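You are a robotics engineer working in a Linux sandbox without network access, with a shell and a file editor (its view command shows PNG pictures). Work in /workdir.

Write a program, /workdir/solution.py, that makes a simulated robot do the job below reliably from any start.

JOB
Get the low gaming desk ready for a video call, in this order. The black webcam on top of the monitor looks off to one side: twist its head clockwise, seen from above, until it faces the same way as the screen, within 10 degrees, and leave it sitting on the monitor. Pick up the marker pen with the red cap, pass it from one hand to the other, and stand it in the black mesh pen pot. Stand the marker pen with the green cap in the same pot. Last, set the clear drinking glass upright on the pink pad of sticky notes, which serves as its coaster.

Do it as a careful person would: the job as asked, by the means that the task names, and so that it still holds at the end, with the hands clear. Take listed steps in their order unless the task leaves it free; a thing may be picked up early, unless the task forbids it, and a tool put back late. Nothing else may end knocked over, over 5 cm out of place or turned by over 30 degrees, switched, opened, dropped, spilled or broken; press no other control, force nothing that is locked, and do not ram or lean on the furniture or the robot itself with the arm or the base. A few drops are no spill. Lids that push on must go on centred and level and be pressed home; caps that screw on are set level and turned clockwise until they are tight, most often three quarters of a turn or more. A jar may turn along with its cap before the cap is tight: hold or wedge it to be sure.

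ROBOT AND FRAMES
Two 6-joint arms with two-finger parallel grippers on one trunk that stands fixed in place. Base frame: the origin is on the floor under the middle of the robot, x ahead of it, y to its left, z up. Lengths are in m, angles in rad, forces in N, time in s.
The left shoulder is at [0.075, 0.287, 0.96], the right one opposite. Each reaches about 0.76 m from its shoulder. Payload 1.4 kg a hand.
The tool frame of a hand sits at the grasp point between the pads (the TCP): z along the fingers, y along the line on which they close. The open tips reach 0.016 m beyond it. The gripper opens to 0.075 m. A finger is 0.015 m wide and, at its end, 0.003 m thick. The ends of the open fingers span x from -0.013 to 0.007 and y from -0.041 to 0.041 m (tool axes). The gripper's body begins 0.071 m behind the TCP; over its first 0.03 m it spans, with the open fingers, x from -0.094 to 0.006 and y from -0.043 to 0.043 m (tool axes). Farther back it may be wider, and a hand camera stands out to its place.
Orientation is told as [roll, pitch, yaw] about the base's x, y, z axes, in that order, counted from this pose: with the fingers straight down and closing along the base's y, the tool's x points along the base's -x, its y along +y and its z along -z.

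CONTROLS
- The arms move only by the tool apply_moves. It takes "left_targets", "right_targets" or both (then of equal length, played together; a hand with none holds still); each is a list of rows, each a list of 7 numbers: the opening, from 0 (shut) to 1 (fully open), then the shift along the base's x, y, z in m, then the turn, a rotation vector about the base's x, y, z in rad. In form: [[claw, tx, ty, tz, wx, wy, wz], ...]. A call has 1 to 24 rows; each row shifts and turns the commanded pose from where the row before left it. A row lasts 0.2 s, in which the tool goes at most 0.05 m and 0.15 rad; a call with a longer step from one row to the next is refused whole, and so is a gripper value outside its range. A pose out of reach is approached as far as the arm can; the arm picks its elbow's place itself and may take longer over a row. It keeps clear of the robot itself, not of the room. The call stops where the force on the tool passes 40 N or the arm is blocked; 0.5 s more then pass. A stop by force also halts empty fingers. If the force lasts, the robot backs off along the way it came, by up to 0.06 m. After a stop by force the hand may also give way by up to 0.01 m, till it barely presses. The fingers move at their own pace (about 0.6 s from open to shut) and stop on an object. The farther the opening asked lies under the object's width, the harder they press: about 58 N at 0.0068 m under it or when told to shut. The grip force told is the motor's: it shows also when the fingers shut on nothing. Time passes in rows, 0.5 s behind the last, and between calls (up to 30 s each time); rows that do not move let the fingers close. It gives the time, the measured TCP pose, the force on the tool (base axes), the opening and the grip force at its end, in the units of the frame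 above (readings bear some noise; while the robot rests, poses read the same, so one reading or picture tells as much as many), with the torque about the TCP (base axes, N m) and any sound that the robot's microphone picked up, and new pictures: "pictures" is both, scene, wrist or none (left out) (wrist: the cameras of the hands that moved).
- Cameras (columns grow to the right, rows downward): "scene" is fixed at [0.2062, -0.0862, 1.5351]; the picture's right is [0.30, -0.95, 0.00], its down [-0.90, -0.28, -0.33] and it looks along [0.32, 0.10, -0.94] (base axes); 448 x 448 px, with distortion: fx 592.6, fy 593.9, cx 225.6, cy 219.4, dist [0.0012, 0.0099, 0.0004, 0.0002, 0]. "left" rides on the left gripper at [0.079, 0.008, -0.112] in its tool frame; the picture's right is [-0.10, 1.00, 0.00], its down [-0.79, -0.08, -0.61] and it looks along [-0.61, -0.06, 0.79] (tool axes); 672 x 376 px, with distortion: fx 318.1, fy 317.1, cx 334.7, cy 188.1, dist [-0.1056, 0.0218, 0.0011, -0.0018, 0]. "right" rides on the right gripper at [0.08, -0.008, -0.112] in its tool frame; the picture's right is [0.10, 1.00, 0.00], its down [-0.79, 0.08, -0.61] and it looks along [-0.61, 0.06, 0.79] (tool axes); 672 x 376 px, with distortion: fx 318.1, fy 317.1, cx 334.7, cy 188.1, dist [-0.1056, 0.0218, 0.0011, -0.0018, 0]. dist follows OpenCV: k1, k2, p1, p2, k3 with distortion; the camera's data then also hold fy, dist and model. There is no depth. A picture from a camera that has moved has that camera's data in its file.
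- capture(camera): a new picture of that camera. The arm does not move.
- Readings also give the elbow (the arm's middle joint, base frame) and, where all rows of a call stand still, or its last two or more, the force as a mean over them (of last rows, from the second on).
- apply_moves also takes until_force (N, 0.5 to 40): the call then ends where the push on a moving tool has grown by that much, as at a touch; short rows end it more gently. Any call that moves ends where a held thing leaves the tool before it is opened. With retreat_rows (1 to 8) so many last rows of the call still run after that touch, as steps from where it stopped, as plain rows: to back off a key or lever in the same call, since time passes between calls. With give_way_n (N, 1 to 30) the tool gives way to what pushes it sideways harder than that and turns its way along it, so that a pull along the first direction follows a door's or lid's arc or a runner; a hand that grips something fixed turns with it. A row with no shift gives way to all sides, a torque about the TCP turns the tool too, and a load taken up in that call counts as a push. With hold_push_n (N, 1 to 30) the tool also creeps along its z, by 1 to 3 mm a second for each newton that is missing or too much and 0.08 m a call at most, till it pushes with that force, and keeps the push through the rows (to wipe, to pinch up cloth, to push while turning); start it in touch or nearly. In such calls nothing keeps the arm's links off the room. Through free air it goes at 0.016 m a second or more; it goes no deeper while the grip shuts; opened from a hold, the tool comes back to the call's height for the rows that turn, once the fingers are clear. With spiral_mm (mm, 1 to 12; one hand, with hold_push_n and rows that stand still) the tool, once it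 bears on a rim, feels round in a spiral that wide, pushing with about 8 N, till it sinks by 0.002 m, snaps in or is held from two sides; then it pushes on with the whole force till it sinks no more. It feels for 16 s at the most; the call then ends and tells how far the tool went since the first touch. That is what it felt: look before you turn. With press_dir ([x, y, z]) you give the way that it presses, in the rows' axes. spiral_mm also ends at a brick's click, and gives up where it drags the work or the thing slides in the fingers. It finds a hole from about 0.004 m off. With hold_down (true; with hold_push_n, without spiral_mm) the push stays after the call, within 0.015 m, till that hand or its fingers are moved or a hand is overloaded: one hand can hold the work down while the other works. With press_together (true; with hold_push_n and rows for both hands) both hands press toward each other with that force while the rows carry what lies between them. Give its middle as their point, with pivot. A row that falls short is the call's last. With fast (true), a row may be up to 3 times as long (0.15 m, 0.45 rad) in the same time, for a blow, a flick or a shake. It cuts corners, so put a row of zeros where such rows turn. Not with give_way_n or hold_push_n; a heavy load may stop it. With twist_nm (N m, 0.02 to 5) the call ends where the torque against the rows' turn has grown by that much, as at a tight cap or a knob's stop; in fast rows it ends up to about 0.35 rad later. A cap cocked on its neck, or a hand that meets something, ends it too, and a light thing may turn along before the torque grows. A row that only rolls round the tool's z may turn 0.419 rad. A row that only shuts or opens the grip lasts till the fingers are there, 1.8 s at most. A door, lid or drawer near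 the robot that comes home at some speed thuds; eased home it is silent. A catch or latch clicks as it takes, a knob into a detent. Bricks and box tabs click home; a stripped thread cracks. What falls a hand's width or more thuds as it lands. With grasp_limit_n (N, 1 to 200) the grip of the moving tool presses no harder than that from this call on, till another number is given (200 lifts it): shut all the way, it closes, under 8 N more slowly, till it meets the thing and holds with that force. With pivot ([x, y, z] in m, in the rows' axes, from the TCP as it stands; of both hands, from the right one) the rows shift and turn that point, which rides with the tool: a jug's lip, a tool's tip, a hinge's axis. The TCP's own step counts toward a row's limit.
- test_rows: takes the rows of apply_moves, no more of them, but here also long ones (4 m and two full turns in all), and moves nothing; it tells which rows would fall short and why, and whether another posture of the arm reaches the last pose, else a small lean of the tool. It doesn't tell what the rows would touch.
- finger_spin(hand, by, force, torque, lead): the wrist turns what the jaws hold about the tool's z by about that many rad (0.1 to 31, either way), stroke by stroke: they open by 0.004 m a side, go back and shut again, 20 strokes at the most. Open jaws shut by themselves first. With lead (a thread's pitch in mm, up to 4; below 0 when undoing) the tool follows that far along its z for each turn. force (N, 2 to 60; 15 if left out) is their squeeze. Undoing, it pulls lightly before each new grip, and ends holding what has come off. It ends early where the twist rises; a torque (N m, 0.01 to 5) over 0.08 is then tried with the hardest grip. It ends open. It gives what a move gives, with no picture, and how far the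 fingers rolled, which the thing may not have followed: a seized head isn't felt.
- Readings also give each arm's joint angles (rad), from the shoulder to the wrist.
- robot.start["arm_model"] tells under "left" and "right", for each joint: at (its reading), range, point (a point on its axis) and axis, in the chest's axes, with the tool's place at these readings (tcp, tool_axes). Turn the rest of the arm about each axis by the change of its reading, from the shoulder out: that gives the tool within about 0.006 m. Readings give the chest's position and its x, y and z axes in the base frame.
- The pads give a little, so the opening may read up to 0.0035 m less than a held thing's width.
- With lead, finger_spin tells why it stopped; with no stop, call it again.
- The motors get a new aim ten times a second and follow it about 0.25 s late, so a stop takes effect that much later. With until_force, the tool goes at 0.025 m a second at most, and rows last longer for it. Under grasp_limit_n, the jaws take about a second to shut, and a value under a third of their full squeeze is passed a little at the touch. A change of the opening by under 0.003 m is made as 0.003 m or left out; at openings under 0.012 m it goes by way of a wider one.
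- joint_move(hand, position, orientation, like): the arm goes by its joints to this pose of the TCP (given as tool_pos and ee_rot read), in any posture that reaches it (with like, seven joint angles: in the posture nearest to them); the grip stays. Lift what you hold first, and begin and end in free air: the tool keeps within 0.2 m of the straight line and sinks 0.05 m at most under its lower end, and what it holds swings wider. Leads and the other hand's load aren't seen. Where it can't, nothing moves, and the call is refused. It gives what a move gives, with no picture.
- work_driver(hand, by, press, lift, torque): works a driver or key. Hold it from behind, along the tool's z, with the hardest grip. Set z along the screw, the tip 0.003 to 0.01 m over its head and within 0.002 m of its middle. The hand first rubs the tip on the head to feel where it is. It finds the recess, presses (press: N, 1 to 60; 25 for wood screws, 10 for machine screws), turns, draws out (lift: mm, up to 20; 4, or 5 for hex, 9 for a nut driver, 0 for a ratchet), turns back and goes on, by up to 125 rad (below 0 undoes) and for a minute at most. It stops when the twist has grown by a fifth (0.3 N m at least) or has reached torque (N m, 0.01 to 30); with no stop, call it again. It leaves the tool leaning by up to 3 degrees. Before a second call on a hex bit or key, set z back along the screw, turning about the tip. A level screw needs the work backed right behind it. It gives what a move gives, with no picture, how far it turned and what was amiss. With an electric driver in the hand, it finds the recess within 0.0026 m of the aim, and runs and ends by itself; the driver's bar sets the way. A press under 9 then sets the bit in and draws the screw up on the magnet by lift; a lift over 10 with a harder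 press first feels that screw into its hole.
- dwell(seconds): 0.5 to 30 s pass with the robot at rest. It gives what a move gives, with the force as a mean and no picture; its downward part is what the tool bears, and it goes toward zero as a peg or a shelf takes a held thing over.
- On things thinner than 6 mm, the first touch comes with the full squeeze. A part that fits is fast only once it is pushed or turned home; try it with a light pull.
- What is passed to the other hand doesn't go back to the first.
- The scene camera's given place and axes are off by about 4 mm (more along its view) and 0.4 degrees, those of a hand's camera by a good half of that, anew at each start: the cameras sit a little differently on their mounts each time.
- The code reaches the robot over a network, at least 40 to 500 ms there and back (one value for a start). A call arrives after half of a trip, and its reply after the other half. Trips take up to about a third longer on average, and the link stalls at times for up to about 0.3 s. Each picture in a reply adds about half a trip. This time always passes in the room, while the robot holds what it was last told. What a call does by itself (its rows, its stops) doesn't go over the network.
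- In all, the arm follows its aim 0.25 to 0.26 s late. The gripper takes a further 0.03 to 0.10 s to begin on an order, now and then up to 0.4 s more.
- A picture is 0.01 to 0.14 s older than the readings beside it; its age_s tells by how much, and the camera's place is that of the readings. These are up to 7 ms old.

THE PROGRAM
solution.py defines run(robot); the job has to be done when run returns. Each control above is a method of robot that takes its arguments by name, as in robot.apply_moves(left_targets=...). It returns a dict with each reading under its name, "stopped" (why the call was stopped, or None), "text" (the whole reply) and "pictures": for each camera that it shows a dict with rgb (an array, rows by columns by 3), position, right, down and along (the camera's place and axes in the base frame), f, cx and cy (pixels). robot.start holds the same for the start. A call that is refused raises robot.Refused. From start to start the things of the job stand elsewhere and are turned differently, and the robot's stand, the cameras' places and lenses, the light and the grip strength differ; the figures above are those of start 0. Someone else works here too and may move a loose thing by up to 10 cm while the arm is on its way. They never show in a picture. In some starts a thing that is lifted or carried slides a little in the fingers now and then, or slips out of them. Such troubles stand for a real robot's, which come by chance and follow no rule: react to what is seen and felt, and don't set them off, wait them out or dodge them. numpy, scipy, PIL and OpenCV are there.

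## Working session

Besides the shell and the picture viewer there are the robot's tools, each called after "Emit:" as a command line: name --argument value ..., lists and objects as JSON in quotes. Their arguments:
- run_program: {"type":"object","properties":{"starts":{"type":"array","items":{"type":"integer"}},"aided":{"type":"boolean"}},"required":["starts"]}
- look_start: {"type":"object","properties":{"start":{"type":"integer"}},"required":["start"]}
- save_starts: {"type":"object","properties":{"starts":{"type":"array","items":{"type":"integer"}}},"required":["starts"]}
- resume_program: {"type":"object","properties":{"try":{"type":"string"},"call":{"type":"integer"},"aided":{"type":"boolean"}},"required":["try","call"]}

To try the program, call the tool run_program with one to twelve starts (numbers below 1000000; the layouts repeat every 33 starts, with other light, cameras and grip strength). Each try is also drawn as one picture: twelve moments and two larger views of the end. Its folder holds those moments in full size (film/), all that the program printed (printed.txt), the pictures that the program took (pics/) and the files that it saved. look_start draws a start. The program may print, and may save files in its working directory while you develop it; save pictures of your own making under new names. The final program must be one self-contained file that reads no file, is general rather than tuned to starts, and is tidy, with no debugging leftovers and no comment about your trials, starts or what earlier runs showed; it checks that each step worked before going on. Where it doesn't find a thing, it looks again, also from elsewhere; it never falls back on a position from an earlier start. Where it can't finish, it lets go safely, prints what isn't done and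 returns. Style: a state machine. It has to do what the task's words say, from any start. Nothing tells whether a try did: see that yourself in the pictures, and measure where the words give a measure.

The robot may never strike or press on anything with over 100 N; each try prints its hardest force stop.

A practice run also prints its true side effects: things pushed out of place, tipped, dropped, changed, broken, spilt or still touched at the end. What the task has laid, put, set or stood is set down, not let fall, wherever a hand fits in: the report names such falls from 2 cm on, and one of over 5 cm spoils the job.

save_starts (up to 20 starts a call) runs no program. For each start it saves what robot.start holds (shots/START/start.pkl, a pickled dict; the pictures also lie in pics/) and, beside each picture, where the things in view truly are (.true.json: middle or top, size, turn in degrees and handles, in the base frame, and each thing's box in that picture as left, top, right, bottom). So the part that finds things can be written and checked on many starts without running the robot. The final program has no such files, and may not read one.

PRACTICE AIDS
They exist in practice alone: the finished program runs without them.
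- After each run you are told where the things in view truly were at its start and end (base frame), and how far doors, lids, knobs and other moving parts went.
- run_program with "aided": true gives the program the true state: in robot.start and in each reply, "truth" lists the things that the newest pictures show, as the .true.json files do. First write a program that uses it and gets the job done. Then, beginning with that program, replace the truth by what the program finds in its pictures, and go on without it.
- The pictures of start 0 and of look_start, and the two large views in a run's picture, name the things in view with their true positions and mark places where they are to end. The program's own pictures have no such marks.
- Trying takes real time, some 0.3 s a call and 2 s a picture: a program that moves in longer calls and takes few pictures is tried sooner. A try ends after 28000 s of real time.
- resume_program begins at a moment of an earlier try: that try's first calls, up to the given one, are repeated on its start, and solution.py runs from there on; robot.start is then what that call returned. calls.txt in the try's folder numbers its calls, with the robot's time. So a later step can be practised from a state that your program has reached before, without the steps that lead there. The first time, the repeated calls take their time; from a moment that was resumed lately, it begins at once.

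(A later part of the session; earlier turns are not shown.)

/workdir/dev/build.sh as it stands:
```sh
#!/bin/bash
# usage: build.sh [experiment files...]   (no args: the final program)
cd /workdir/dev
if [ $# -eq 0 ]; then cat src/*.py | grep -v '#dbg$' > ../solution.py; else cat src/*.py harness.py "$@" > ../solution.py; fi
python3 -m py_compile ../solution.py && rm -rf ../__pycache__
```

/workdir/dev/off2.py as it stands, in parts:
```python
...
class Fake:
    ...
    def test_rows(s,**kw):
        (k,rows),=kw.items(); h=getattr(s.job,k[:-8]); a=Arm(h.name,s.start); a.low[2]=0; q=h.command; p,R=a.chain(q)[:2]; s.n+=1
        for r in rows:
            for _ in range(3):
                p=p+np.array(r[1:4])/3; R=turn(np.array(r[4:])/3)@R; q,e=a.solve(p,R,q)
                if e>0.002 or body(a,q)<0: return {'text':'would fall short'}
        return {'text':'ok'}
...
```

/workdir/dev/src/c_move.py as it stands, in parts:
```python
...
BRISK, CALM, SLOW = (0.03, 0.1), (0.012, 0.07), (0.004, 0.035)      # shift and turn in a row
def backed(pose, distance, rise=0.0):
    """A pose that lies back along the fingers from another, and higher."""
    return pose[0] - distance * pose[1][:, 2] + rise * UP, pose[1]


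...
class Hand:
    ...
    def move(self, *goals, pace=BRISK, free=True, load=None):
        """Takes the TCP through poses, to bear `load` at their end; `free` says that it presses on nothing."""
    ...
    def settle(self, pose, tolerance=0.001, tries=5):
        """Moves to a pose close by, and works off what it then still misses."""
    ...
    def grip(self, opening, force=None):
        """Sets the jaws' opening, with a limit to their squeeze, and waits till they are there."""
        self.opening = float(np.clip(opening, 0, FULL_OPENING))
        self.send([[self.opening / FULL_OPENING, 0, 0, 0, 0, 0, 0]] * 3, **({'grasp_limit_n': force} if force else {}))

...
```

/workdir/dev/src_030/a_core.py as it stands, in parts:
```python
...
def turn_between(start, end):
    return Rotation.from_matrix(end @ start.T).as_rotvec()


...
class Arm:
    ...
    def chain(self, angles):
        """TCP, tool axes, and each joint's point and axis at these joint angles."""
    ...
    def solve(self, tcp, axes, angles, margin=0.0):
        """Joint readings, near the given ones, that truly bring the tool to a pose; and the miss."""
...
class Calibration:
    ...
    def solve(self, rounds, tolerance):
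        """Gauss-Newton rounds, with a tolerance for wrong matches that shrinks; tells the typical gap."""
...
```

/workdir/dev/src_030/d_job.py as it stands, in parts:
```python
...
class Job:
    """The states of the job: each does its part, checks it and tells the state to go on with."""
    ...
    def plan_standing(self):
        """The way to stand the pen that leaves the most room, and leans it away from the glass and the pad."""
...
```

Emit:
run_program --starts '[70011,70012,70013,70014,70015,70016,70017,70018,70019,70020]'

```text
start 70011: the program ran to its end; ended at 482 s after 361 calls; force stops 0; side effects: none; picture: runs/033_start70011/film.png
truly, at the start (base frame, m): webcam head middle [0.563, 0.096, 0.739], turned to 40.0 degrees (shut -60.0, open 60.0); marker pen middle [0.343, 0.09, 0.409], turned -90.0 degrees; pen pot middle [0.352, -0.05, 0.357], turned -90.0 degrees; marker pen middle [0.367, 0.09, 0.409], turned -90.0 degrees; tumbler middle [0.355, 0.09, 0.354], turned -90.0 degrees; sticky notes middle [0.355, -0.145, 0.313], turned -90.0 degrees; webcam middle [0.569, 0.096, 0.695], turned -90.0 degrees
truly, at the end (base frame, m): webcam head middle [0.563, 0.095, 0.739], turned to -0.2 degrees (shut -60.0, open 60.0); marker pen middle [0.339, -0.051, 0.377], turned 173.0 degrees; pen pot middle [0.352, -0.05, 0.357], turned -90.0 degrees; marker pen middle [0.344, -0.031, 0.378], turned 178.0 degrees; tumbler middle [0.357, -0.139, 0.364], turned -153.0 degrees; sticky notes middle [0.355, -0.145, 0.313], turned -90.0 degrees; webcam middle [0.569, 0.095, 0.695], turned -90.0 degrees; headset middle [0.408, 0.303, 0.37], turned -90.0 degrees; headset volume wheel middle [0.354, 0.224, 0.336],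 turned to 120.0 degrees (shut 0.0, open 240.0); menu mouse button middle [0.458, -0.263, 0.334], slid to -0.0 (shut 0.0, open 0.001); scroll wheel middle [0.464, -0.247, 0.334], turned to -0.0 degrees (shut 0.0, open 360.0); main mouse button middle [0.464, -0.231, 0.334], slid to -0.0 (shut 0.0, open 0.001); mouse middle [0.429, -0.242, 0.329], turned -99.0 degrees; forward mouse button middle [0.441, -0.212, 0.33], slid to -0.0 (shut 0.0, open 0.001); lamp cord middle [0.329, 0.464, 0.359]; monitor screen middle [0.561, 0.039, 0.524], turned to -0.2 degrees (shut -4.0, open 15.0)
truly, parts that move: webcam head turns from -60 (shut) to 60 (open) degrees: 40 at the start, -0.2 to 40 on the way, -0.2 at the end; monitor screen turns from -4 (shut) to 15 (open) degrees: -0 at the start, -0.2 to -0 on the way, -0.2 at the end; decimal key slides from 0 (shut) to 4 (open) mm: -0 at the start, -0 to -0 on the way, -0 at the end; keypad enter key slides from 0 (shut) to 4 (open) mm: -0 at the start, -0 to -0 on the way, -0 at the end; keypad zero key slides from 0 (shut) to 4 (open) mm: -0 at the start, -0 to -0 on the way, -0 at the end; keypad three key slides from 0 (shut) to 4 (open) mm: -0 at the start, -0 to -0 on the way, -0 at the end; keypad two key slides from 0 (shut) to 4 (open) mm: -0 at the start, -0 to -0 on the way, -0 at the end; forward arrow key slides from 0 (shut) to 4 (open) mm: -0 at the start, -0 to -0 on the way, -0 at the end
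The job is done.

start 70012: the program ran to its end; ended at 434 s after 218 calls; force stops 0; side effects: none; picture: runs/033_start70012/film.png
truly, at the start (base frame, m): webcam head middle [0.563, 0.046, 0.739], turned to 40.0 degrees (shut -60.0, open 60.0); marker pen middle [0.343, 0.04, 0.409], turned -90.0 degrees; pen pot middle [0.352, -0.1, 0.357], turned -90.0 degrees; marker pen middle [0.367, 0.04, 0.409], turned -90.0 degrees; tumbler middle [0.355, 0.04, 0.354], turned -90.0 degrees; sticky notes middle [0.355, -0.195, 0.313], turned -90.0 degrees; webcam middle [0.569, 0.046, 0.695], turned -90.0 degrees
truly, at the end (base frame, m): webcam head middle [0.562, 0.043, 0.739], turned to -0.2 degrees (shut -60.0, open 60.0); marker pen middle [0.337, -0.102, 0.378], turned 168.0 degrees; pen pot middle [0.352, -0.1, 0.357], turned -90.0 degrees; marker pen middle [0.346, -0.083, 0.378], turned 167.0 degrees; tumbler middle [0.353, -0.196, 0.364], turned -93.0 degrees; sticky notes middle [0.355, -0.195, 0.313], turned -90.0 degrees; webcam middle [0.569, 0.043, 0.695], turned -92.0 degrees; headset middle [0.407, 0.253, 0.37], turned -90.0 degrees; lamp cord middle [0.329, 0.414, 0.359]; headset volume wheel middle [0.354, 0.174, 0.336], turned to 120.0 degrees (shut 0.0, open 240.0); menu mouse button middle [0.458, -0.313, 0.334], slid to -0.0 (shut 0.0, open 0.001); scroll wheel middle [0.464, -0.297, 0.334], turned to -0.0 degrees (shut 0.0, open 360.0); forward mouse button middle [0.441, -0.262, 0.33], slid to -0.0 (shut 0.0, open 0.001); main mouse button middle [0.464, -0.281, 0.334], slid to -0.0 (shut 0.0, open 0.001); mouse middle [0.429, -0.292, 0.329], turned -99.0 degrees; keypad enter key middle [0.436, -0.219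, 0.333], slid to -0.0 (shut 0.0, open 0.004)
truly, parts that move: webcam head turns from -60 (shut) to 60 (open) degrees: 40 at the start, -0.2 to 40 on the way, -0.2 at the end; monitor screen turns from -4 (shut) to 15 (open) degrees: -0 at the start, -0.2 to -0 on the way, -0.2 at the end; keypad zero key slides from 0 (shut) to 4 (open) mm: -0 at the start, -0 to -0 on the way, -0 at the end; forward arrow key slides from 0 (shut) to 4 (open) mm: -0 at the start, -0 to -0 on the way, -0 at the end; decimal key slides from 0 (shut) to 4 (open) mm: -0 at the start, -0 to -0 on the way, -0 at the end; down arrow key slides from 0 (shut) to 4 (open) mm: -0 at the start, -0 to -0 on the way, -0 at the end; back arrow key slides from 0 (shut) to 4 (open) mm: -0 at the start, -0 to -0 on the way, -0 at the end; keypad two key slides from 0 (shut) to 4 (open) mm: -0 at the start, -0 to -0 on the way, -0 at the end
The job is done.

start 70013: the program ran to its end; ended at 456 s after 219 calls; force stops 0; side effects: none; picture: runs/033_start70013/film.png
truly, at the start (base frame, m): webcam head middle [0.513, 0.046, 0.739], turned to 40.0 degrees (shut -60.0, open 60.0); marker pen middle [0.293, 0.04, 0.409], turned -90.0 degrees; pen pot middle [0.302, -0.1, 0.357], turned -90.0 degrees; marker pen middle [0.317, 0.04, 0.409], turned -90.0 degrees; tumbler middle [0.305, 0.04, 0.354], turned -90.0 degrees; sticky notes middle [0.305, -0.195, 0.313], turned -90.0 degrees; webcam middle [0.519, 0.046, 0.695], turned -90.0 degrees; extension lead plug middle [0.259, 0.486, 0.76], turned -6.0 degrees
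truly, at the end (base frame, m): webcam head middle [0.513, 0.044, 0.739], turned to -1.6 degrees (shut -60.0, open 60.0); marker pen middle [0.287, -0.102, 0.378], turned 165.0 degrees; pen pot middle [0.302, -0.1, 0.357], turned -90.0 degrees; marker pen middle [0.296, -0.083, 0.378], turned 167.0 degrees; tumbler middle [0.303, -0.193, 0.364], turned -95.0 degrees; sticky notes middle [0.305, -0.195, 0.313], turned -90.0 degrees; webcam middle [0.519, 0.045, 0.695], turned -90.0 degrees; decimal key middle [0.377, -0.201, 0.332], slid to -0.0 (shut 0.0, open 0.004); keypad enter key middle [0.386, -0.219, 0.333], slid to -0.0 (shut 0.0, open 0.004); keypad zero key middle [0.377, -0.182, 0.332], slid to -0.0 (shut 0.0, open 0.004); forward mouse button middle [0.391, -0.262, 0.33], slid to -0.0 (shut 0.0, open 0.001); mouse middle [0.379, -0.292, 0.329], turned -99.0 degrees; keypad three key middle [0.396, -0.201, 0.333], slid to -0.0 (shut 0.0, open 0.004); forward arrow key middle [0.378, -0.159, 0.332], slid to -0.0 (shut 0.0, open 0.004); keypad two key middle [0.396, -0.182, 0.333], slid to -0.0 (shut 0.0, open 0.004); main mouse button middle [0.414, -0.281, 0.334], slid to -0.0 (shut 0.0, open 0.001)
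truly, parts that move: webcam head turns from -60 (shut) to 60 (open) degrees: 40 at the start, -1.6 to 40 on the way, -1.6 at the end; monitor screen turns from -4 (shut) to 15 (open) degrees: -0 at the start, -0.2 to -0 on the way, -0.2 at the end; keypad zero key slides from 0 (shut) to 4 (open) mm: -0 at the start, -0 to -0 on the way, -0 at the end; forward arrow key slides from 0 (shut) to 4 (open) mm: -0 at the start, -0 to -0 on the way, -0 at the end; decimal key slides from 0 (shut) to 4 (open) mm: -0 at the start, -0 to -0 on the way, -0 at the end; keypad two key slides from 0 (shut) to 4 (open) mm: -0 at the start, -0 to -0 on the way, -0 at the end; keypad one key slides from 0 (shut) to 4 (open) mm: -0 at the start, -0 to -0 on the way, -0 at the end; down arrow key slides from 0 (shut) to 4 (open) mm: -0 at the start, -0 to -0 on the way, -0 at the end
The job is done.

start 70014: the program ran to its end; ended at 525 s after 367 calls; force stops 0; side effects: none; picture: runs/033_start70014/film.png
truly, at the start (base frame, m): webcam head middle [0.563, 0.096, 0.739], turned to 40.0 degrees (shut -60.0, open 60.0); marker pen middle [0.343, 0.09, 0.409], turned -90.0 degrees; pen pot middle [0.352, -0.05, 0.357], turned -90.0 degrees; marker pen middle [0.367, 0.09, 0.409], turned -90.0 degrees; tumbler middle [0.355, 0.09, 0.354], turned -90.0 degrees; sticky notes middle [0.355, -0.145, 0.313], turned -90.0 degrees; webcam middle [0.569, 0.096, 0.695], turned -90.0 degrees
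truly, at the end (base frame, m): webcam head middle [0.562, 0.093, 0.739], turned to 0.1 degrees (shut -60.0, open 60.0); marker pen middle [0.337, -0.051, 0.377], turned 170.0 degrees; pen pot middle [0.352, -0.05, 0.357], turned -90.0 degrees; marker pen middle [0.344, -0.034, 0.378], turned 169.0 degrees; tumbler middle [0.351, -0.144, 0.364], turned -157.0 degrees; sticky notes middle [0.355, -0.145, 0.313], turned -90.0 degrees; lamp plug middle [0.259, 0.54, 0.5], turned -6.0 degrees; webcam middle [0.569, 0.093, 0.695], turned -91.0 degrees; headset middle [0.407, 0.303, 0.37], turned -90.0 degrees; headset volume wheel middle [0.354, 0.224, 0.336], turned to 120.0 degrees (shut 0.0, open 240.0); menu mouse button middle [0.458, -0.263, 0.334], slid to -0.0 (shut 0.0, open 0.001); scroll wheel middle [0.464, -0.247, 0.334], turned to -0.0 degrees (shut 0.0, open 360.0); mouse middle [0.429, -0.242, 0.329], turned -99.0 degrees; lamp cord middle [0.329, 0.465, 0.359]; main mouse button middle [0.464, -0.231, 0.334], slid to -0.0 (shut 0.0, open 0.001); keypad enter key middle [0.436, -0.169, 0.333], slid to -0.0 (shut 0.0, open 0.004)
truly, parts that move: webcam head turns from -60 (shut) to 60 (open) degrees: 40 at the start, 0.1 to 40 on the way, 0.1 at the end; monitor screen turns from -4 (shut) to 15 (open) degrees: -0 at the start, -0.2 to -0 on the way, -0.2 at the end; decimal key slides from 0 (shut) to 4 (open) mm: -0 at the start, -0 to -0 on the way, -0 at the end; keypad enter key slides from 0 (shut) to 4 (open) mm: -0 at the start, -0 to -0 on the way, -0 at the end; keypad zero key slides from 0 (shut) to 4 (open) mm: -0 at the start, -0 to -0 on the way, -0 at the end; keypad three key slides from 0 (shut) to 4 (open) mm: -0 at the start, -0 to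 -0 on the way, -0 at the end; forward arrow key slides from 0 (shut) to 4 (open) mm: -0 at the start, -0 to -0 on the way, -0 at the end; keypad two key slides from 0 (shut) to 4 (open) mm: -0 at the start, -0 to -0 on the way, -0 at the end
The job is done.

start 70015: the program ran to its end; ended at 449 s after 219 calls; force stops 0; side effects: none; picture: runs/033_start70015/film.png
truly, at the start (base frame, m): webcam head middle [0.563, 0.046, 0.739], turned to 40.0 degrees (shut -60.0, open 60.0); marker pen middle [0.343, 0.04, 0.409], turned -90.0 degrees; pen pot middle [0.352, -0.1, 0.357], turned -90.0 degrees; marker pen middle [0.367, 0.04, 0.409], turned -90.0 degrees; tumbler middle [0.355, 0.04, 0.354], turned -90.0 degrees; sticky notes middle [0.355, -0.195, 0.313], turned -90.0 degrees; webcam middle [0.569, 0.046, 0.695], turned -90.0 degrees
truly, at the end (base frame, m): webcam head middle [0.563, 0.044, 0.739], turned to -0.2 degrees (shut -60.0, open 60.0); marker pen middle [0.338, -0.098, 0.377], turned 166.0 degrees; pen pot middle [0.352, -0.1, 0.357], turned -90.0 degrees; marker pen middle [0.348, -0.08, 0.378], turned 167.0 degrees; tumbler middle [0.352, -0.195, 0.364], turned -95.0 degrees; sticky notes middle [0.355, -0.195, 0.313], turned -90.0 degrees; headset middle [0.407, 0.253, 0.37], turned -90.0 degrees; webcam middle [0.569, 0.045, 0.695], turned -91.0 degrees; lamp cord middle [0.329, 0.414, 0.359]; menu mouse button middle [0.458, -0.313, 0.334], slid to -0.0 (shut 0.0, open 0.001); forward mouse button middle [0.441, -0.262, 0.33], slid to -0.0 (shut 0.0, open 0.001); scroll wheel middle [0.464, -0.297, 0.334], turned to -0.0 degrees (shut 0.0, open 360.0); main mouse button middle [0.464, -0.281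, 0.334], slid to -0.0 (shut 0.0, open 0.001); headset volume wheel middle [0.354, 0.174, 0.336], turned to 120.0 degrees (shut 0.0, open 240.0); mouse middle [0.429, -0.292, 0.329], turned -99.0 degrees; keypad enter key middle [0.436, -0.219, 0.333], slid to -0.0 (shut 0.0, open 0.004)
truly, parts that move: webcam head turns from -60 (shut) to 60 (open) degrees: 40 at the start, -0.2 to 40 on the way, -0.2 at the end; monitor screen turns from -4 (shut) to 15 (open) degrees: -0 at the start, -0.2 to -0 on the way, -0.2 at the end; keypad zero key slides from 0 (shut) to 4 (open) mm: -0 at the start, -0 to -0 on the way, -0 at the end; forward arrow key slides from 0 (shut) to 4 (open) mm: -0 at the start, -0 to -0 on the way, -0 at the end; decimal key slides from 0 (shut) to 4 (open) mm: -0 at the start, -0 to -0 on the way, -0 at the end; down arrow key slides from 0 (shut) to 4 (open) mm: -0 at the start, -0 to -0 on the way, -0 at the end; keypad two key slides from 0 (shut) to 4 (open) mm: -0 at the start, -0 to -0 on the way, -0 at the end; keypad one key slides from 0 (shut) to 4 (open) mm: -0 at the start, -0 to -0 on the way, -0 at the end
The job is done.

start 70016: the program ran to its end; ended at 421 s after 228 calls; force stops 0; side effects: none; picture: runs/033_start70016/film.png
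truly, at the start (base frame, m): webcam head middle [0.513, 0.046, 0.739], turned to 40.0 degrees (shut -60.0, open 60.0); marker pen middle [0.293, 0.04, 0.409], turned -90.0 degrees; pen pot middle [0.302, -0.1, 0.357], turned -90.0 degrees; marker pen middle [0.317, 0.04, 0.409], turned -90.0 degrees; tumbler middle [0.305, 0.04, 0.354], turned -90.0 degrees; sticky notes middle [0.305, -0.195, 0.313], turned -90.0 degrees; webcam middle [0.519, 0.046, 0.695], turned -90.0 degrees; monitor screen middle [0.511, -0.011, 0.524], turned to -0.0 degrees (shut -4.0, open 15.0)
truly, at the end (base frame, m): webcam head middle [0.513, 0.044, 0.739], turned to -0.6 degrees (shut -60.0, open 60.0); marker pen middle [0.297, -0.097, 0.373], turned 149.0 degrees; pen pot middle [0.302, -0.1, 0.357], turned -90.0 degrees; marker pen middle [0.302, -0.076, 0.379], turned 164.0 degrees; tumbler middle [0.304, -0.195, 0.364], turned -90.0 degrees; sticky notes middle [0.305, -0.195, 0.313], turned -90.0 degrees; decimal key middle [0.377, -0.201, 0.332], slid to -0.0 (shut 0.0, open 0.004); keypad enter key middle [0.386, -0.219, 0.333], slid to -0.0 (shut 0.0, open 0.004); lamp plug middle [0.209, 0.49, 0.5], turned -6.0 degrees; keypad zero key middle [0.377, -0.182, 0.332], slid to -0.0 (shut 0.0, open 0.004); forward mouse button middle [0.391, -0.262, 0.33], slid to -0.0 (shut 0.0, open 0.001); mouse middle [0.379, -0.292, 0.329], turned -99.0 degrees; keypad three key middle [0.396, -0.201, 0.333], slid to -0.0 (shut 0.0, open 0.004); forward arrow key middle [0.378, -0.159, 0.332], slid to -0.0 (shut 0.0, open 0.004); keypad two key middle [0.396, -0.182, 0.333], slid to -0.0 (shut 0.0, open 0.004); webcam middle [0.519, 0.045, 0.695], turned -90.0 degrees
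truly, parts that move: webcam head turns from -60 (shut) to 60 (open) degrees: 40 at the start, -0.6 to 40 on the way, -0.6 at the end; monitor screen turns from -4 (shut) to 15 (open) degrees: -0 at the start, -0.2 to -0 on the way, -0.2 at the end; keypad zero key slides from 0 (shut) to 4 (open) mm: -0 at the start, -0 to -0 on the way, -0 at the end; forward arrow key slides from 0 (shut) to 4 (open) mm: -0 at the start, -0 to -0 on the way, -0 at the end; decimal key slides from 0 (shut) to 4 (open) mm: -0 at the start, -0 to -0 on the way, -0 at the end; keypad two key slides from 0 (shut) to 4 (open) mm: -0 at the start, -0 to -0 on the way, -0 at the end; keypad one key slides from 0 (shut) to 4 (open) mm: -0 at the start, -0 to -0 on the way, -0 at the end; keypad three key slides from 0 (shut) to 4 (open) mm: -0 at the start, -0 to -0 on the way, -0 at the end
The job is done.

start 70017: the program ran to its end; ended at 499 s after 359 calls; force stops 0; side effects: none; picture: runs/033_start70017/film.png
truly, at the start (base frame, m): webcam head middle [0.563, 0.096, 0.739], turned to 40.0 degrees (shut -60.0, open 60.0); marker pen middle [0.343, 0.09, 0.409], turned -90.0 degrees; pen pot middle [0.352, -0.05, 0.357], turned -90.0 degrees; marker pen middle [0.367, 0.09, 0.409], turned -90.0 degrees; tumbler middle [0.355, 0.09, 0.354], turned -90.0 degrees; sticky notes middle [0.355, -0.145, 0.313], turned -90.0 degrees; webcam middle [0.569, 0.096, 0.695], turned -90.0 degrees; monitor screen middle [0.561, 0.039, 0.524], turned to -0.0 degrees (shut -4.0, open 15.0)
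truly, at the end (base frame, m): webcam head middle [0.562, 0.094, 0.739], turned to -0.3 degrees (shut -60.0, open 60.0); marker pen middle [0.339, -0.039, 0.378], turned 158.0 degrees; pen pot middle [0.352, -0.05, 0.357], turned -90.0 degrees; marker pen middle [0.335, -0.061, 0.378], turned 146.0 degrees; tumbler middle [0.357, -0.138, 0.364], turned -145.0 degrees; sticky notes middle [0.355, -0.145, 0.313], turned -90.0 degrees; headset middle [0.407, 0.303, 0.37], turned -90.0 degrees; webcam middle [0.569, 0.095, 0.695], turned -92.0 degrees; menu mouse button middle [0.458, -0.263, 0.334], slid to -0.0 (shut 0.0, open 0.001); scroll wheel middle [0.464, -0.247, 0.334], turned to -0.0 degrees (shut 0.0, open 360.0); headset volume wheel middle [0.354, 0.224, 0.336], turned to 120.0 degrees (shut 0.0, open 240.0); main mouse button middle [0.464, -0.231, 0.334], slid to -0.0 (shut 0.0, open 0.001); forward mouse button middle [0.441, -0.212, 0.33], slid to -0.0 (shut 0.0, open 0.001); mouse middle [0.429, -0.242, 0.329], turned -99.0 degrees; lamp cord middle [0.329, 0.464, 0.359]; keypad enter key middle [0.436, -0.169, 0.333], slid to -0.0 (shut 0.0, open 0.004)
truly, parts that move: webcam head turns from -60 (shut) to 60 (open) degrees: 40 at the start, -0.3 to 40 on the way, -0.3 at the end; monitor screen turns from -4 (shut) to 15 (open) degrees: -0 at the start, -0.2 to -0 on the way, -0.2 at the end; decimal key slides from 0 (shut) to 4 (open) mm: -0 at the start, -0 to -0 on the way, -0 at the end; keypad enter key slides from 0 (shut) to 4 (open) mm: -0 at the start, -0 to -0 on the way, -0 at the end; keypad zero key slides from 0 (shut) to 4 (open) mm: -0 at the start, -0 to -0 on the way, -0 at the end; keypad three key slides from 0 (shut) to 4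 (open) mm: -0 at the start, -0 to -0 on the way, -0 at the end; keypad two key slides from 0 (shut) to 4 (open) mm: -0 at the start, -0 to -0 on the way, -0 at the end; forward arrow key slides from 0 (shut) to 4 (open) mm: -0 at the start, -0 to -0 on the way, -0 at the end
The job is done.

start 70018: the program ran to its end; ended at 455 s after 220 calls; force stops 0; side effects: none; picture: runs/033_start70018/film.png
truly, at the start (base frame, m): webcam head middle [0.563, 0.046, 0.739], turned to 40.0 degrees (shut -60.0, open 60.0); marker pen middle [0.343, 0.04, 0.409], turned -90.0 degrees; pen pot middle [0.352, -0.1, 0.357], turned -90.0 degrees; marker pen middle [0.367, 0.04, 0.409], turned -90.0 degrees; tumbler middle [0.355, 0.04, 0.354], turned -90.0 degrees; sticky notes middle [0.355, -0.195, 0.313], turned -90.0 degrees; webcam middle [0.569, 0.046, 0.695], turned -90.0 degrees
truly, at the end (base frame, m): webcam head middle [0.562, 0.044, 0.739], turned to 0.2 degrees (shut -60.0, open 60.0); marker pen middle [0.339, -0.103, 0.377], turned 166.0 degrees; pen pot middle [0.352, -0.1, 0.357], turned -90.0 degrees; marker pen middle [0.35, -0.085, 0.376], turned 165.0 degrees; tumbler middle [0.353, -0.195, 0.364], turned -87.0 degrees; sticky notes middle [0.355, -0.195, 0.313], turned -90.0 degrees; lamp plug middle [0.259, 0.49, 0.5], turned -6.0 degrees; decimal key middle [0.427, -0.201, 0.332], slid to -0.0 (shut 0.0, open 0.004); keypad enter key middle [0.436, -0.219, 0.333], slid to -0.0 (shut 0.0, open 0.004); keypad zero key middle [0.427, -0.182, 0.332], slid to -0.0 (shut 0.0, open 0.004); forward mouse button middle [0.441, -0.262, 0.33], slid to -0.0 (shut 0.0, open 0.001); mouse middle [0.429, -0.292, 0.329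], turned -99.0 degrees; keypad three key middle [0.446, -0.201, 0.333], slid to -0.0 (shut 0.0, open 0.004); forward arrow key middle [0.428, -0.159, 0.332], slid to -0.0 (shut 0.0, open 0.004); keypad two key middle [0.446, -0.182, 0.333], slid to -0.0 (shut 0.0, open 0.004); main mouse button middle [0.464, -0.281, 0.334], slid to -0.0 (shut 0.0, open 0.001)
truly, parts that move: webcam head turns from -60 (shut) to 60 (open) degrees: 40 at the start, 0.2 to 40 on the way, 0.2 at the end; monitor screen turns from -4 (shut) to 15 (open) degrees: -0 at the start, -0.2 to -0 on the way, -0.2 at the end; keypad zero key slides from 0 (shut) to 4 (open) mm: -0 at the start, -0 to -0 on the way, -0 at the end; forward arrow key slides from 0 (shut) to 4 (open) mm: -0 at the start, -0 to -0 on the way, -0 at the end; decimal key slides from 0 (shut) to 4 (open) mm: -0 at the start, -0 to -0 on the way, -0 at the end; down arrow key slides from 0 (shut) to 4 (open) mm: -0 at the start, -0 to -0 on the way, -0 at the end; keypad two key slides from 0 (shut) to 4 (open) mm: -0 at the start, -0 to -0 on the way, -0 at the end; keypad one key slides from 0 (shut) to 4 (open) mm: -0 at the start, -0 to -0 on the way, -0 at the end
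The job is done.

start 70019: the program ran to its end; ended at 500 s after 223 calls; force stops 0; side effects: none; picture: runs/033_start70019/film.png
truly, at the start (base frame, m): webcam head middle [0.513, 0.046, 0.739], turned to 40.0 degrees (shut -60.0, open 60.0); marker pen middle [0.293, 0.04, 0.409], turned -90.0 degrees; pen pot middle [0.302, -0.1, 0.357], turned -90.0 degrees; marker pen middle [0.317, 0.04, 0.409], turned -90.0 degrees; tumbler middle [0.305, 0.04, 0.354], turned -90.0 degrees; sticky notes middle [0.305, -0.195, 0.313], turned -90.0 degrees; webcam middle [0.519, 0.046, 0.695], turned -90.0 degrees
truly, at the end (base frame, m): webcam head middle [0.513, 0.044, 0.739], turned to -1.0 degrees (shut -60.0, open 60.0); marker pen middle [0.295, -0.105, 0.374], turned 165.0 degrees; pen pot middle [0.302, -0.1, 0.357], turned -90.0 degrees; marker pen middle [0.301, -0.087, 0.375], turned 162.0 degrees; tumbler middle [0.305, -0.193, 0.364], turned -132.0 degrees; sticky notes middle [0.305, -0.195, 0.313], turned -90.0 degrees; decimal key middle [0.377, -0.2, 0.332], slid to -0.0 (shut 0.0, open 0.004); keypad enter key middle [0.386, -0.219, 0.333], slid to -0.0 (shut 0.0, open 0.004); keypad zero key middle [0.378, -0.182, 0.332], slid to -0.0 (shut 0.0, open 0.004); webcam middle [0.519, 0.044, 0.695], turned -90.0 degrees; forward mouse button middle [0.391, -0.262, 0.33], slid to -0.0 (shut 0.0, open 0.001); mouse middle [0.379, -0.292, 0.329], turned -99.0 degrees; keypad three key middle [0.396, -0.201, 0.333], slid to -0.0 (shut 0.0, open 0.004); forward arrow key middle [0.378, -0.159, 0.332], slid to -0.0 (shut 0.0, open 0.004); keypad two key middle [0.396, -0.182, 0.333], slid to -0.0 (shut 0.0, open 0.004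); main mouse button middle [0.414, -0.281, 0.334], slid to -0.0 (shut 0.0, open 0.001)
truly, parts that move: webcam head turns from -60 (shut) to 60 (open) degrees: 40 at the start, -1 to 40 on the way, -1 at the end; monitor screen turns from -4 (shut) to 15 (open) degrees: -0 at the start, -0.2 to -0 on the way, -0.2 at the end; keypad zero key slides from 0 (shut) to 4 (open) mm: -0 at the start, -0 to -0 on the way, -0 at the end; forward arrow key slides from 0 (shut) to 4 (open) mm: -0 at the start, -0 to -0 on the way, -0 at the end; decimal key slides from 0 (shut) to 4 (open) mm: -0 at the start, -0 to -0 on the way, -0 at the end; keypad two key slides from 0 (shut) to 4 (open) mm: -0 at the start, -0 to -0 on the way, -0 at the end; keypad one key slides from 0 (shut) to 4 (open) mm: -0 at the start, -0 to -0 on the way, -0 at the end; down arrow key slides from 0 (shut) to 4 (open) mm: -0 at the start, -0 to -0 on the way, -0 at the end
The job is done.

start 70020: the program ran to its end; ended at 450 s after 227 calls; force stops 0; side effects: none; picture: runs/033_start70020/film.png
truly, at the start (base frame, m): webcam head middle [0.563, 0.046, 0.739], turned to 40.0 degrees (shut -60.0, open 60.0); marker pen middle [0.343, 0.04, 0.409], turned -90.0 degrees; pen pot middle [0.352, -0.1, 0.357], turned -90.0 degrees; marker pen middle [0.367, 0.04, 0.409], turned -90.0 degrees; tumbler middle [0.355, 0.04, 0.354], turned -90.0 degrees; sticky notes middle [0.355, -0.195, 0.313], turned -90.0 degrees; webcam middle [0.569, 0.046, 0.695], turned -90.0 degrees; extension lead plug middle [0.309, 0.486, 0.76], turned -6.0 degrees
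truly, at the end (base frame, m): webcam head middle [0.563, 0.044, 0.739], turned to -2.2 degrees (shut -60.0, open 60.0); marker pen middle [0.338, -0.103, 0.377], turned 165.0 degrees; pen pot middle [0.352, -0.1, 0.357], turned -90.0 degrees; marker pen middle [0.344, -0.083, 0.378], turned 168.0 degrees; tumbler middle [0.354, -0.196, 0.364], turned -85.0 degrees; sticky notes middle [0.355, -0.195, 0.313], turned -90.0 degrees; lamp plug middle [0.259, 0.49, 0.5], turned -6.0 degrees; decimal key middle [0.427, -0.201, 0.332], slid to -0.0 (shut 0.0, open 0.004); keypad enter key middle [0.436, -0.219, 0.333], slid to -0.0 (shut 0.0, open 0.004); keypad zero key middle [0.427, -0.182, 0.332], slid to -0.0 (shut 0.0, open 0.004); forward mouse button middle [0.441, -0.262, 0.33], slid to -0.0 (shut 0.0, open 0.001); mouse middle [0.429, -0.292, 0.329], turned -99.0 degrees; keypad three key middle [0.446, -0.201, 0.333], slid to -0.0 (shut 0.0, open 0.004); forward arrow key middle [0.428, -0.159, 0.332], slid to -0.0 (shut 0.0, open 0.004); keypad two key middle [0.446, -0.182, 0.333], slid to -0.0 (shut 0.0, open 0.004); main mouse button middle [0.464, -0.281, 0.334], slid to -0.0 (shut 0.0, open 0.001)
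truly, parts that move: webcam head turns from -60 (shut) to 60 (open) degrees: 40 at the start, -2.2 to 40.1 on the way, -2.2 at the end; monitor screen turns from -4 (shut) to 15 (open) degrees: -0 at the start, -0.2 to -0 on the way, -0.2 at the end; keypad zero key slides from 0 (shut) to 4 (open) mm: -0 at the start, -0 to -0 on the way, -0 at the end; forward arrow key slides from 0 (shut) to 4 (open) mm: -0 at the start, -0 to -0 on the way, -0 at the end; decimal key slides from 0 (shut) to 4 (open) mm: -0 at the start, -0 to -0 on the way, -0 at the end; down arrow key slides from 0 (shut) to 4 (open) mm: -0 at the start, -0 to -0 on the way, -0 at the end; keypad two key slides from 0 (shut) to 4 (open) mm: -0 at the start, -0 to -0 on the way, -0 at the end; keypad one key slides from 0 (shut) to 4 (open) mm: -0 at the start, -0 to -0 on the way, -0 at the end
The job is done.
```

View /workdir/runs/033_start70017/film.png

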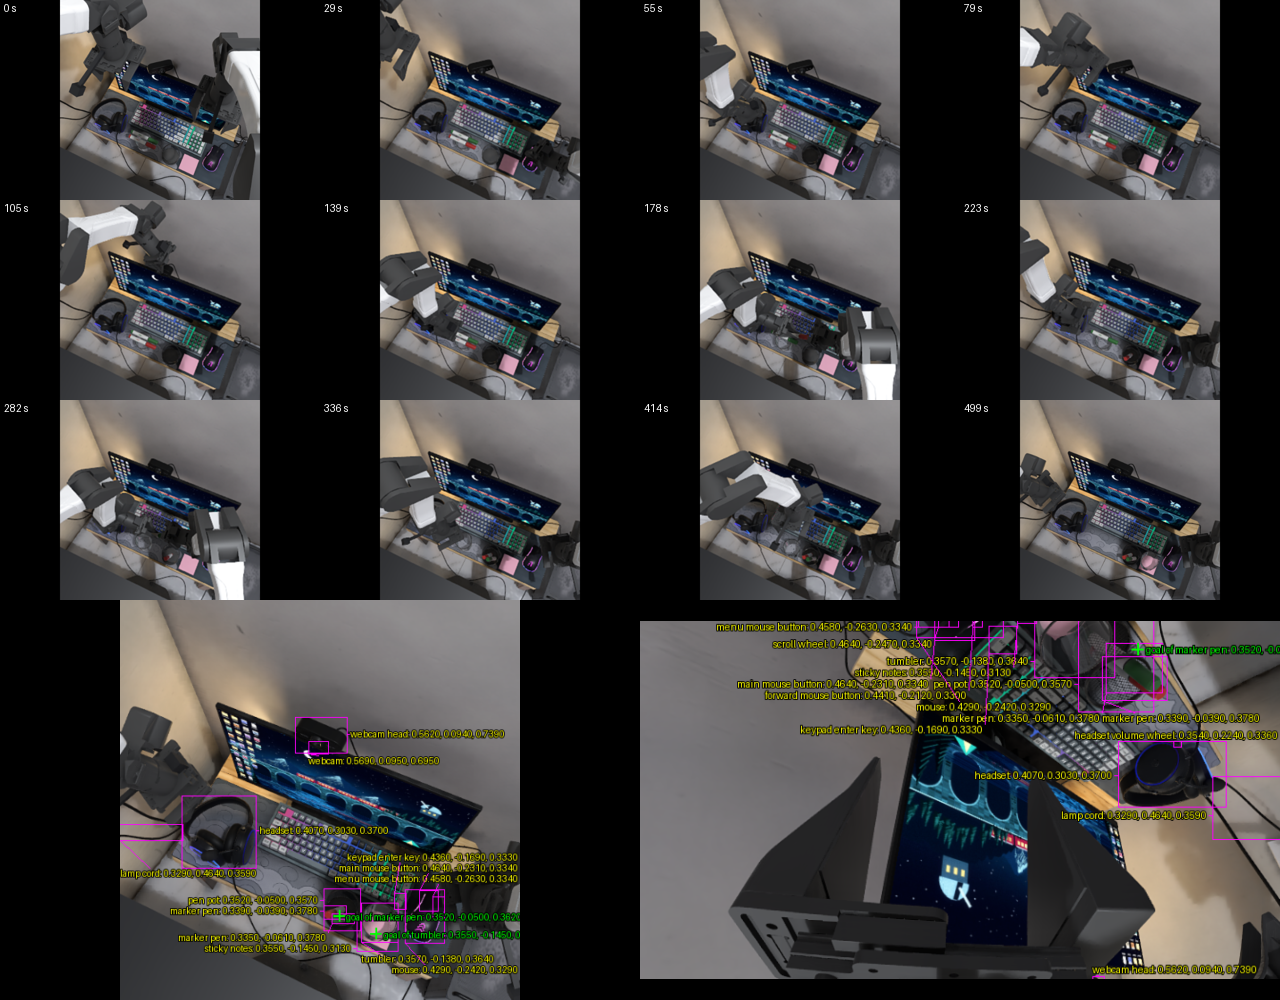

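```bash
cd /workdir; grep -c joint_move runs/033_*/calls.txt; cat runs/033_*/printed.txt | sort | uniq -c
```

```text
runs/033_start70011/calls.txt:0
runs/033_start70012/calls.txt:0
runs/033_start70013/calls.txt:0
runs/033_start70014/calls.txt:0
runs/033_start70015/calls.txt:0
runs/033_start70016/calls.txt:0
runs/033_start70017/calls.txt:0
runs/033_start70018/calls.txt:0
runs/033_start70019/calls.txt:0
runs/033_start70020/calls.txt:0
     10 The job is done.
```

```bash
cd /workdir/dev; cat x7.py | head -60; cat dbg.py; sed -n 1,60p harness.py
```

```text
# fault injection, chosen by layout (pot position)
def main(robot):
    t = {t['name']: t for t in robot.start['truth']}
    pot = tuple(int(round(v * 1000)) for v in t['pen pot']['centre'][:2]) if 'pen pot' in t else None
    fault = {(355, -88): 'A', (295, -140): 'B', (341, -35): 'C', (302, -150): 'D', (352, -50): 'E', (302, -100): 'G'}.get(pot, 'A')
    print('fault', fault, pot)
    done = []
    def drop(hand):
        done.append(1); hand.grip(0.04); hand.grip(0)
    old_mark = Job.mark
    def mark(self, tag, n='left', goal=None, camera=None):
        old_mark(self, tag, n, goal, camera)
        if done: return
        if fault == 'A' and tag == 'up' and self.colour is red: drop(self.left)
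        if fault == 'B' and tag == 'up' and self.colour is green: drop(self.left)
        if fault == 'C' and tag == 'taken' and self.colour is red: drop(self.right)
        if fault == 'G' and tag == 'take' and self.colour is green: drop(self.left)
        if (fault == 'D' and tag == 'taken') or (fault == 'E' and tag == 'ghover'):
            done.append(1); self.tries = 99; raise Trouble('forced')
    Job.mark = mark
    RUN(robot)
def short(t):
    return f"{t['name'][:3]}{(np.array(t['centre'])*1000).round().astype(int).tolist()}".replace(' ', '') + (f" now {t['now']}" if 'now' in t else f" y{t['yaw']:.0f} t{t['tilt']}")
NAMES = lambda tag: ['webcam head', 'webcam'] if tag[0] == 'h' else ['tumbler', 'sticky notes', 'pen pot'] if tag[0] == 'g' else ['marker pen']
def mark(self, tag, n='left', goal=None, camera=None):
    self.robot.tag = tag
    r = self.robot.capture(camera=camera or n)
    h = getattr(self, n)
    o = [tag, n[0], (h.pose()[0] * 1000).round(1), 'w', round(h.width * 1000, 1), 'g', self.reply[n + '_gripper_force']]
    if goal is not None: o += ['miss', h.miss(*goal) * [1e3, 1e3, 1e3, 57, 57, 57]]
    o += [short(t) for t in r.get('truth') or [] if t['name'] in NAMES(tag)]
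    o += [l for l in self.reply['text'].split('\n') if 'sound' in l]
    note(*o); self.robot.tag = ''
Job.mark = mark


# ================================================================ development harness
import pickle, traceback, time, os
np.set_printoptions(precision=1, suppress=True, linewidth=170)
class Log:
    n = 0
    def append(s, e):
        s.n += 1
        with open('log.part', 'ab') as f: pickle.dump(e, f)
LOG = Log(); MISSES = []
def note(*a):
    with open('notes.txt', 'a') as f: f.write(' '.join(str(x) for x in a) + '\n')
class Spy:
    def __init__(s, robot):
        s._r = robot; s.start = robot.start; s.Refused = robot.Refused; s.tag = ''
        LOG.append(('start', 'start', {}, robot.start))
    def __getattr__(s, name):
        f = getattr(s._r, name)
        def call(**kw):
            r = f(**kw); LOG.append((s.tag, name, kw, r)); return r
        return call
main = RUN = run
def run(robot):
    spy = Spy(robot)
    try:
        main(spy)
    except Exception:
        print(traceback.format_exc()[-700:])
    finally:
        note('misses', sorted(MISSES)[-3:], sorted(MISSES, key=lambda m: m[1])[-3:])
        with open('log.part', 'rb') as f: L = [pickle.load(f) for _ in range(LOG.n)]
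        pickle.dump(L, open('log.pkl', 'wb')); os.remove('log.part')
```

```bash
cd /workdir/dev; cat > x8.py <<'EOF'
# fault injection: the retreat from the pot is aimed a little (red) or far (green) out of reach
def lower_pen(self):
    right, poses = self.right, self.plan_standing()
    right.move(*poses[:2], pace=CALM)
    right.settle(poses[1], 0.0015)
    for index, pose in enumerate(poses[2:]):
        right.move(pose, pace=CALM, free=index == 0)
    right.grip(0.028)
    self.holder = None
    right.move(backed(pose, 0.012, 0.03), backed(poses[0], 0, -0.02), pace=CALM)
    for d in np.arange(0, 0.12, 0.003):
        aim = right.arm.chain(right.arm.solve(poses[0][0] - [d, 0, 0], poses[0][1], right.angles, 0.004)[0] + right.bias)[:2]
        last = right.arm.chain(right.command)[:2]
        if 'would fall short' in self.robot.test_rows(right_targets=[[0.4, *(aim[0] - last[0]), *turn_between(last[1], aim[1])]])['text']:
            break
    d += 0.003 if self.colour is red else 0.035
    print('retreat aimed back by', d)
    right.round_chest = lambda pose, angles: right.arm.solve(*pose, angles, 0.004)[0]
    try:
        right.move((poses[0][0] - [d, 0, 0], poses[0][1]), pace=CALM)
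    finally:
        del right.round_chest
Job.lower_pen = lower_pen
EOF
./build.sh dbg.py x8.py
```

```text
(no output)
```

Emit:
run_program --starts '[70006,70039]' --aided true

```text
start 70006: the program ran to its end; ended at 427 s after 281 calls; force stops 0; side effects: none; picture: runs/034_start70006/film.png
truly, at the start (base frame, m): webcam head middle [0.513, -0.004, 0.739], turned to 40.0 degrees (shut -60.0, open 60.0); marker pen middle [0.293, -0.01, 0.409], turned -90.0 degrees; pen pot middle [0.302, -0.15, 0.357], turned -90.0 degrees; marker pen middle [0.317, -0.01, 0.409], turned -90.0 degrees; tumbler middle [0.305, -0.01, 0.354], turned -90.0 degrees; sticky notes middle [0.305, -0.245, 0.313], turned -90.0 degrees; webcam middle [0.519, -0.004, 0.695], turned -90.0 degrees
truly, at the end (base frame, m): webcam head middle [0.512, -0.007, 0.739], turned to 0.5 degrees (shut -60.0, open 60.0); marker pen middle [0.289, -0.151, 0.377], turned 175.0 degrees; pen pot middle [0.302, -0.15, 0.357], turned -90.0 degrees; marker pen middle [0.294, -0.132, 0.378], turned 175.0 degrees; tumbler middle [0.308, -0.241, 0.364], turned -92.0 degrees; sticky notes middle [0.305, -0.245, 0.313], turned -90.0 degrees; lamp plug middle [0.209, 0.44, 0.5], turned -6.0 degrees; decimal key middle [0.377, -0.251, 0.332], slid to -0.0 (shut 0.0, open 0.004); keypad enter key middle [0.386, -0.269, 0.333], slid to -0.0 (shut 0.0, open 0.004); keypad zero key middle [0.377, -0.232, 0.332], slid to -0.0 (shut 0.0, open 0.004); forward mouse button middle [0.391, -0.312, 0.33], slid to -0.0 (shut 0.0, open 0.001); mouse middle [0.379, -0.342, 0.329], turned -99.0 degrees; keypad three key middle [0.396, -0.251, 0.333], slid to -0.0 (shut 0.0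, open 0.004); forward arrow key middle [0.378, -0.209, 0.332], slid to -0.0 (shut 0.0, open 0.004); keypad two key middle [0.396, -0.232, 0.333], slid to -0.0 (shut 0.0, open 0.004); main mouse button middle [0.414, -0.331, 0.334], slid to -0.0 (shut 0.0, open 0.001)
truly, parts that move: webcam head turns from -60 (shut) to 60 (open) degrees: 40 at the start, 0.5 to 40 on the way, 0.5 at the end; monitor screen turns from -4 (shut) to 15 (open) degrees: -0 at the start, -0.2 to -0 on the way, -0.2 at the end; back arrow key slides from 0 (shut) to 4 (open) mm: -0 at the start, -0 to -0 on the way, -0 at the end; down arrow key slides from 0 (shut) to 4 (open) mm: -0 at the start, -0 to -0 on the way, -0 at the end; up arrow key slides from 0 (shut) to 4 (open) mm: -0 at the start, -0 to -0 on the way, -0 at the end; forward arrow key slides from 0 (shut) to 4 (open) mm: -0 at the start, -0 to -0 on the way, -0 at the end; second control key slides from 0 (shut) to 4 (open) mm: -0 at the start, -0 to -0 on the way, -0 at the end; second shift key slides from 0 (shut) to 4 (open) mm: -0 at the start, -0 to -0 on the way, -0 at the end
retreat aimed back by 0.036000000000000004
retreat aimed back by 0.092
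stand_pen: the right hand does not reach that far
The job is done.

start 70039: the program ran to its end; ended at 464 s after 289 calls; force stops 0; side effects: none; picture: runs/034_start70039/film.png
truly, at the start (base frame, m): webcam head middle [0.513, -0.004, 0.739], turned to 40.0 degrees (shut -60.0, open 60.0); marker pen middle [0.293, -0.01, 0.409], turned -90.0 degrees; pen pot middle [0.302, -0.15, 0.357], turned -90.0 degrees; marker pen middle [0.317, -0.01, 0.409], turned -90.0 degrees; tumbler middle [0.305, -0.01, 0.354], turned -90.0 degrees; sticky notes middle [0.305, -0.245, 0.313], turned -90.0 degrees; webcam middle [0.519, -0.004, 0.695], turned -90.0 degrees
truly, at the end (base frame, m): webcam head middle [0.514, -0.005, 0.739], turned to -1.7 degrees (shut -60.0, open 60.0); marker pen middle [0.291, -0.145, 0.376], turned 140.0 degrees; pen pot middle [0.302, -0.15, 0.357], turned -90.0 degrees; marker pen middle [0.305, -0.132, 0.378], turned 144.0 degrees; tumbler middle [0.306, -0.242, 0.364], turned -101.0 degrees; sticky notes middle [0.305, -0.245, 0.313], turned -90.0 degrees; lamp plug middle [0.209, 0.44, 0.5], turned -6.0 degrees; decimal key middle [0.377, -0.251, 0.332], slid to -0.0 (shut 0.0, open 0.004); keypad enter key middle [0.386, -0.269, 0.333], slid to -0.0 (shut 0.0, open 0.004); keypad zero key middle [0.377, -0.232, 0.332], slid to -0.0 (shut 0.0, open 0.004); forward mouse button middle [0.391, -0.312, 0.33], slid to -0.0 (shut 0.0, open 0.001); mouse middle [0.379, -0.342, 0.329], turned -99.0 degrees; keypad three key middle [0.396, -0.251, 0.333], slid to -0.0 (shut 0.0, open 0.004); forward arrow key middle [0.378, -0.209, 0.332], slid to -0.0 (shut 0.0, open 0.004); keypad two key middle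 [0.396, -0.232, 0.333], slid to -0.0 (shut 0.0, open 0.004); main mouse button middle [0.414, -0.331, 0.334], slid to -0.0 (shut 0.0, open 0.001)
truly, parts that move: webcam head turns from -60 (shut) to 60 (open) degrees: 40 at the start, -1.7 to 40.2 on the way, -1.7 at the end; monitor screen turns from -4 (shut) to 15 (open) degrees: -0 at the start, -0.2 to -0 on the way, -0.2 at the end; back arrow key slides from 0 (shut) to 4 (open) mm: -0 at the start, -0 to -0 on the way, -0 at the end; down arrow key slides from 0 (shut) to 4 (open) mm: -0 at the start, -0 to -0 on the way, -0 at the end; up arrow key slides from 0 (shut) to 4 (open) mm: -0 at the start, -0 to -0 on the way, -0 at the end; forward arrow key slides from 0 (shut) to 4 (open) mm: -0 at the start, -0 to -0 on the way, -0 at the end; second control key slides from 0 (shut) to 4 (open) mm: -0 at the start, -0 to -0 on the way, -0 at the end; second shift key slides from 0 (shut) to 4 (open) mm: -0 at the start, -0 to -0 on the way, -0 at the end
retreat aimed back by 0.042
stand_pen: it found no way there; nothing moved
retreat aimed back by 0.101
stand_pen: the right hand does not reach that far
The job is done.
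```

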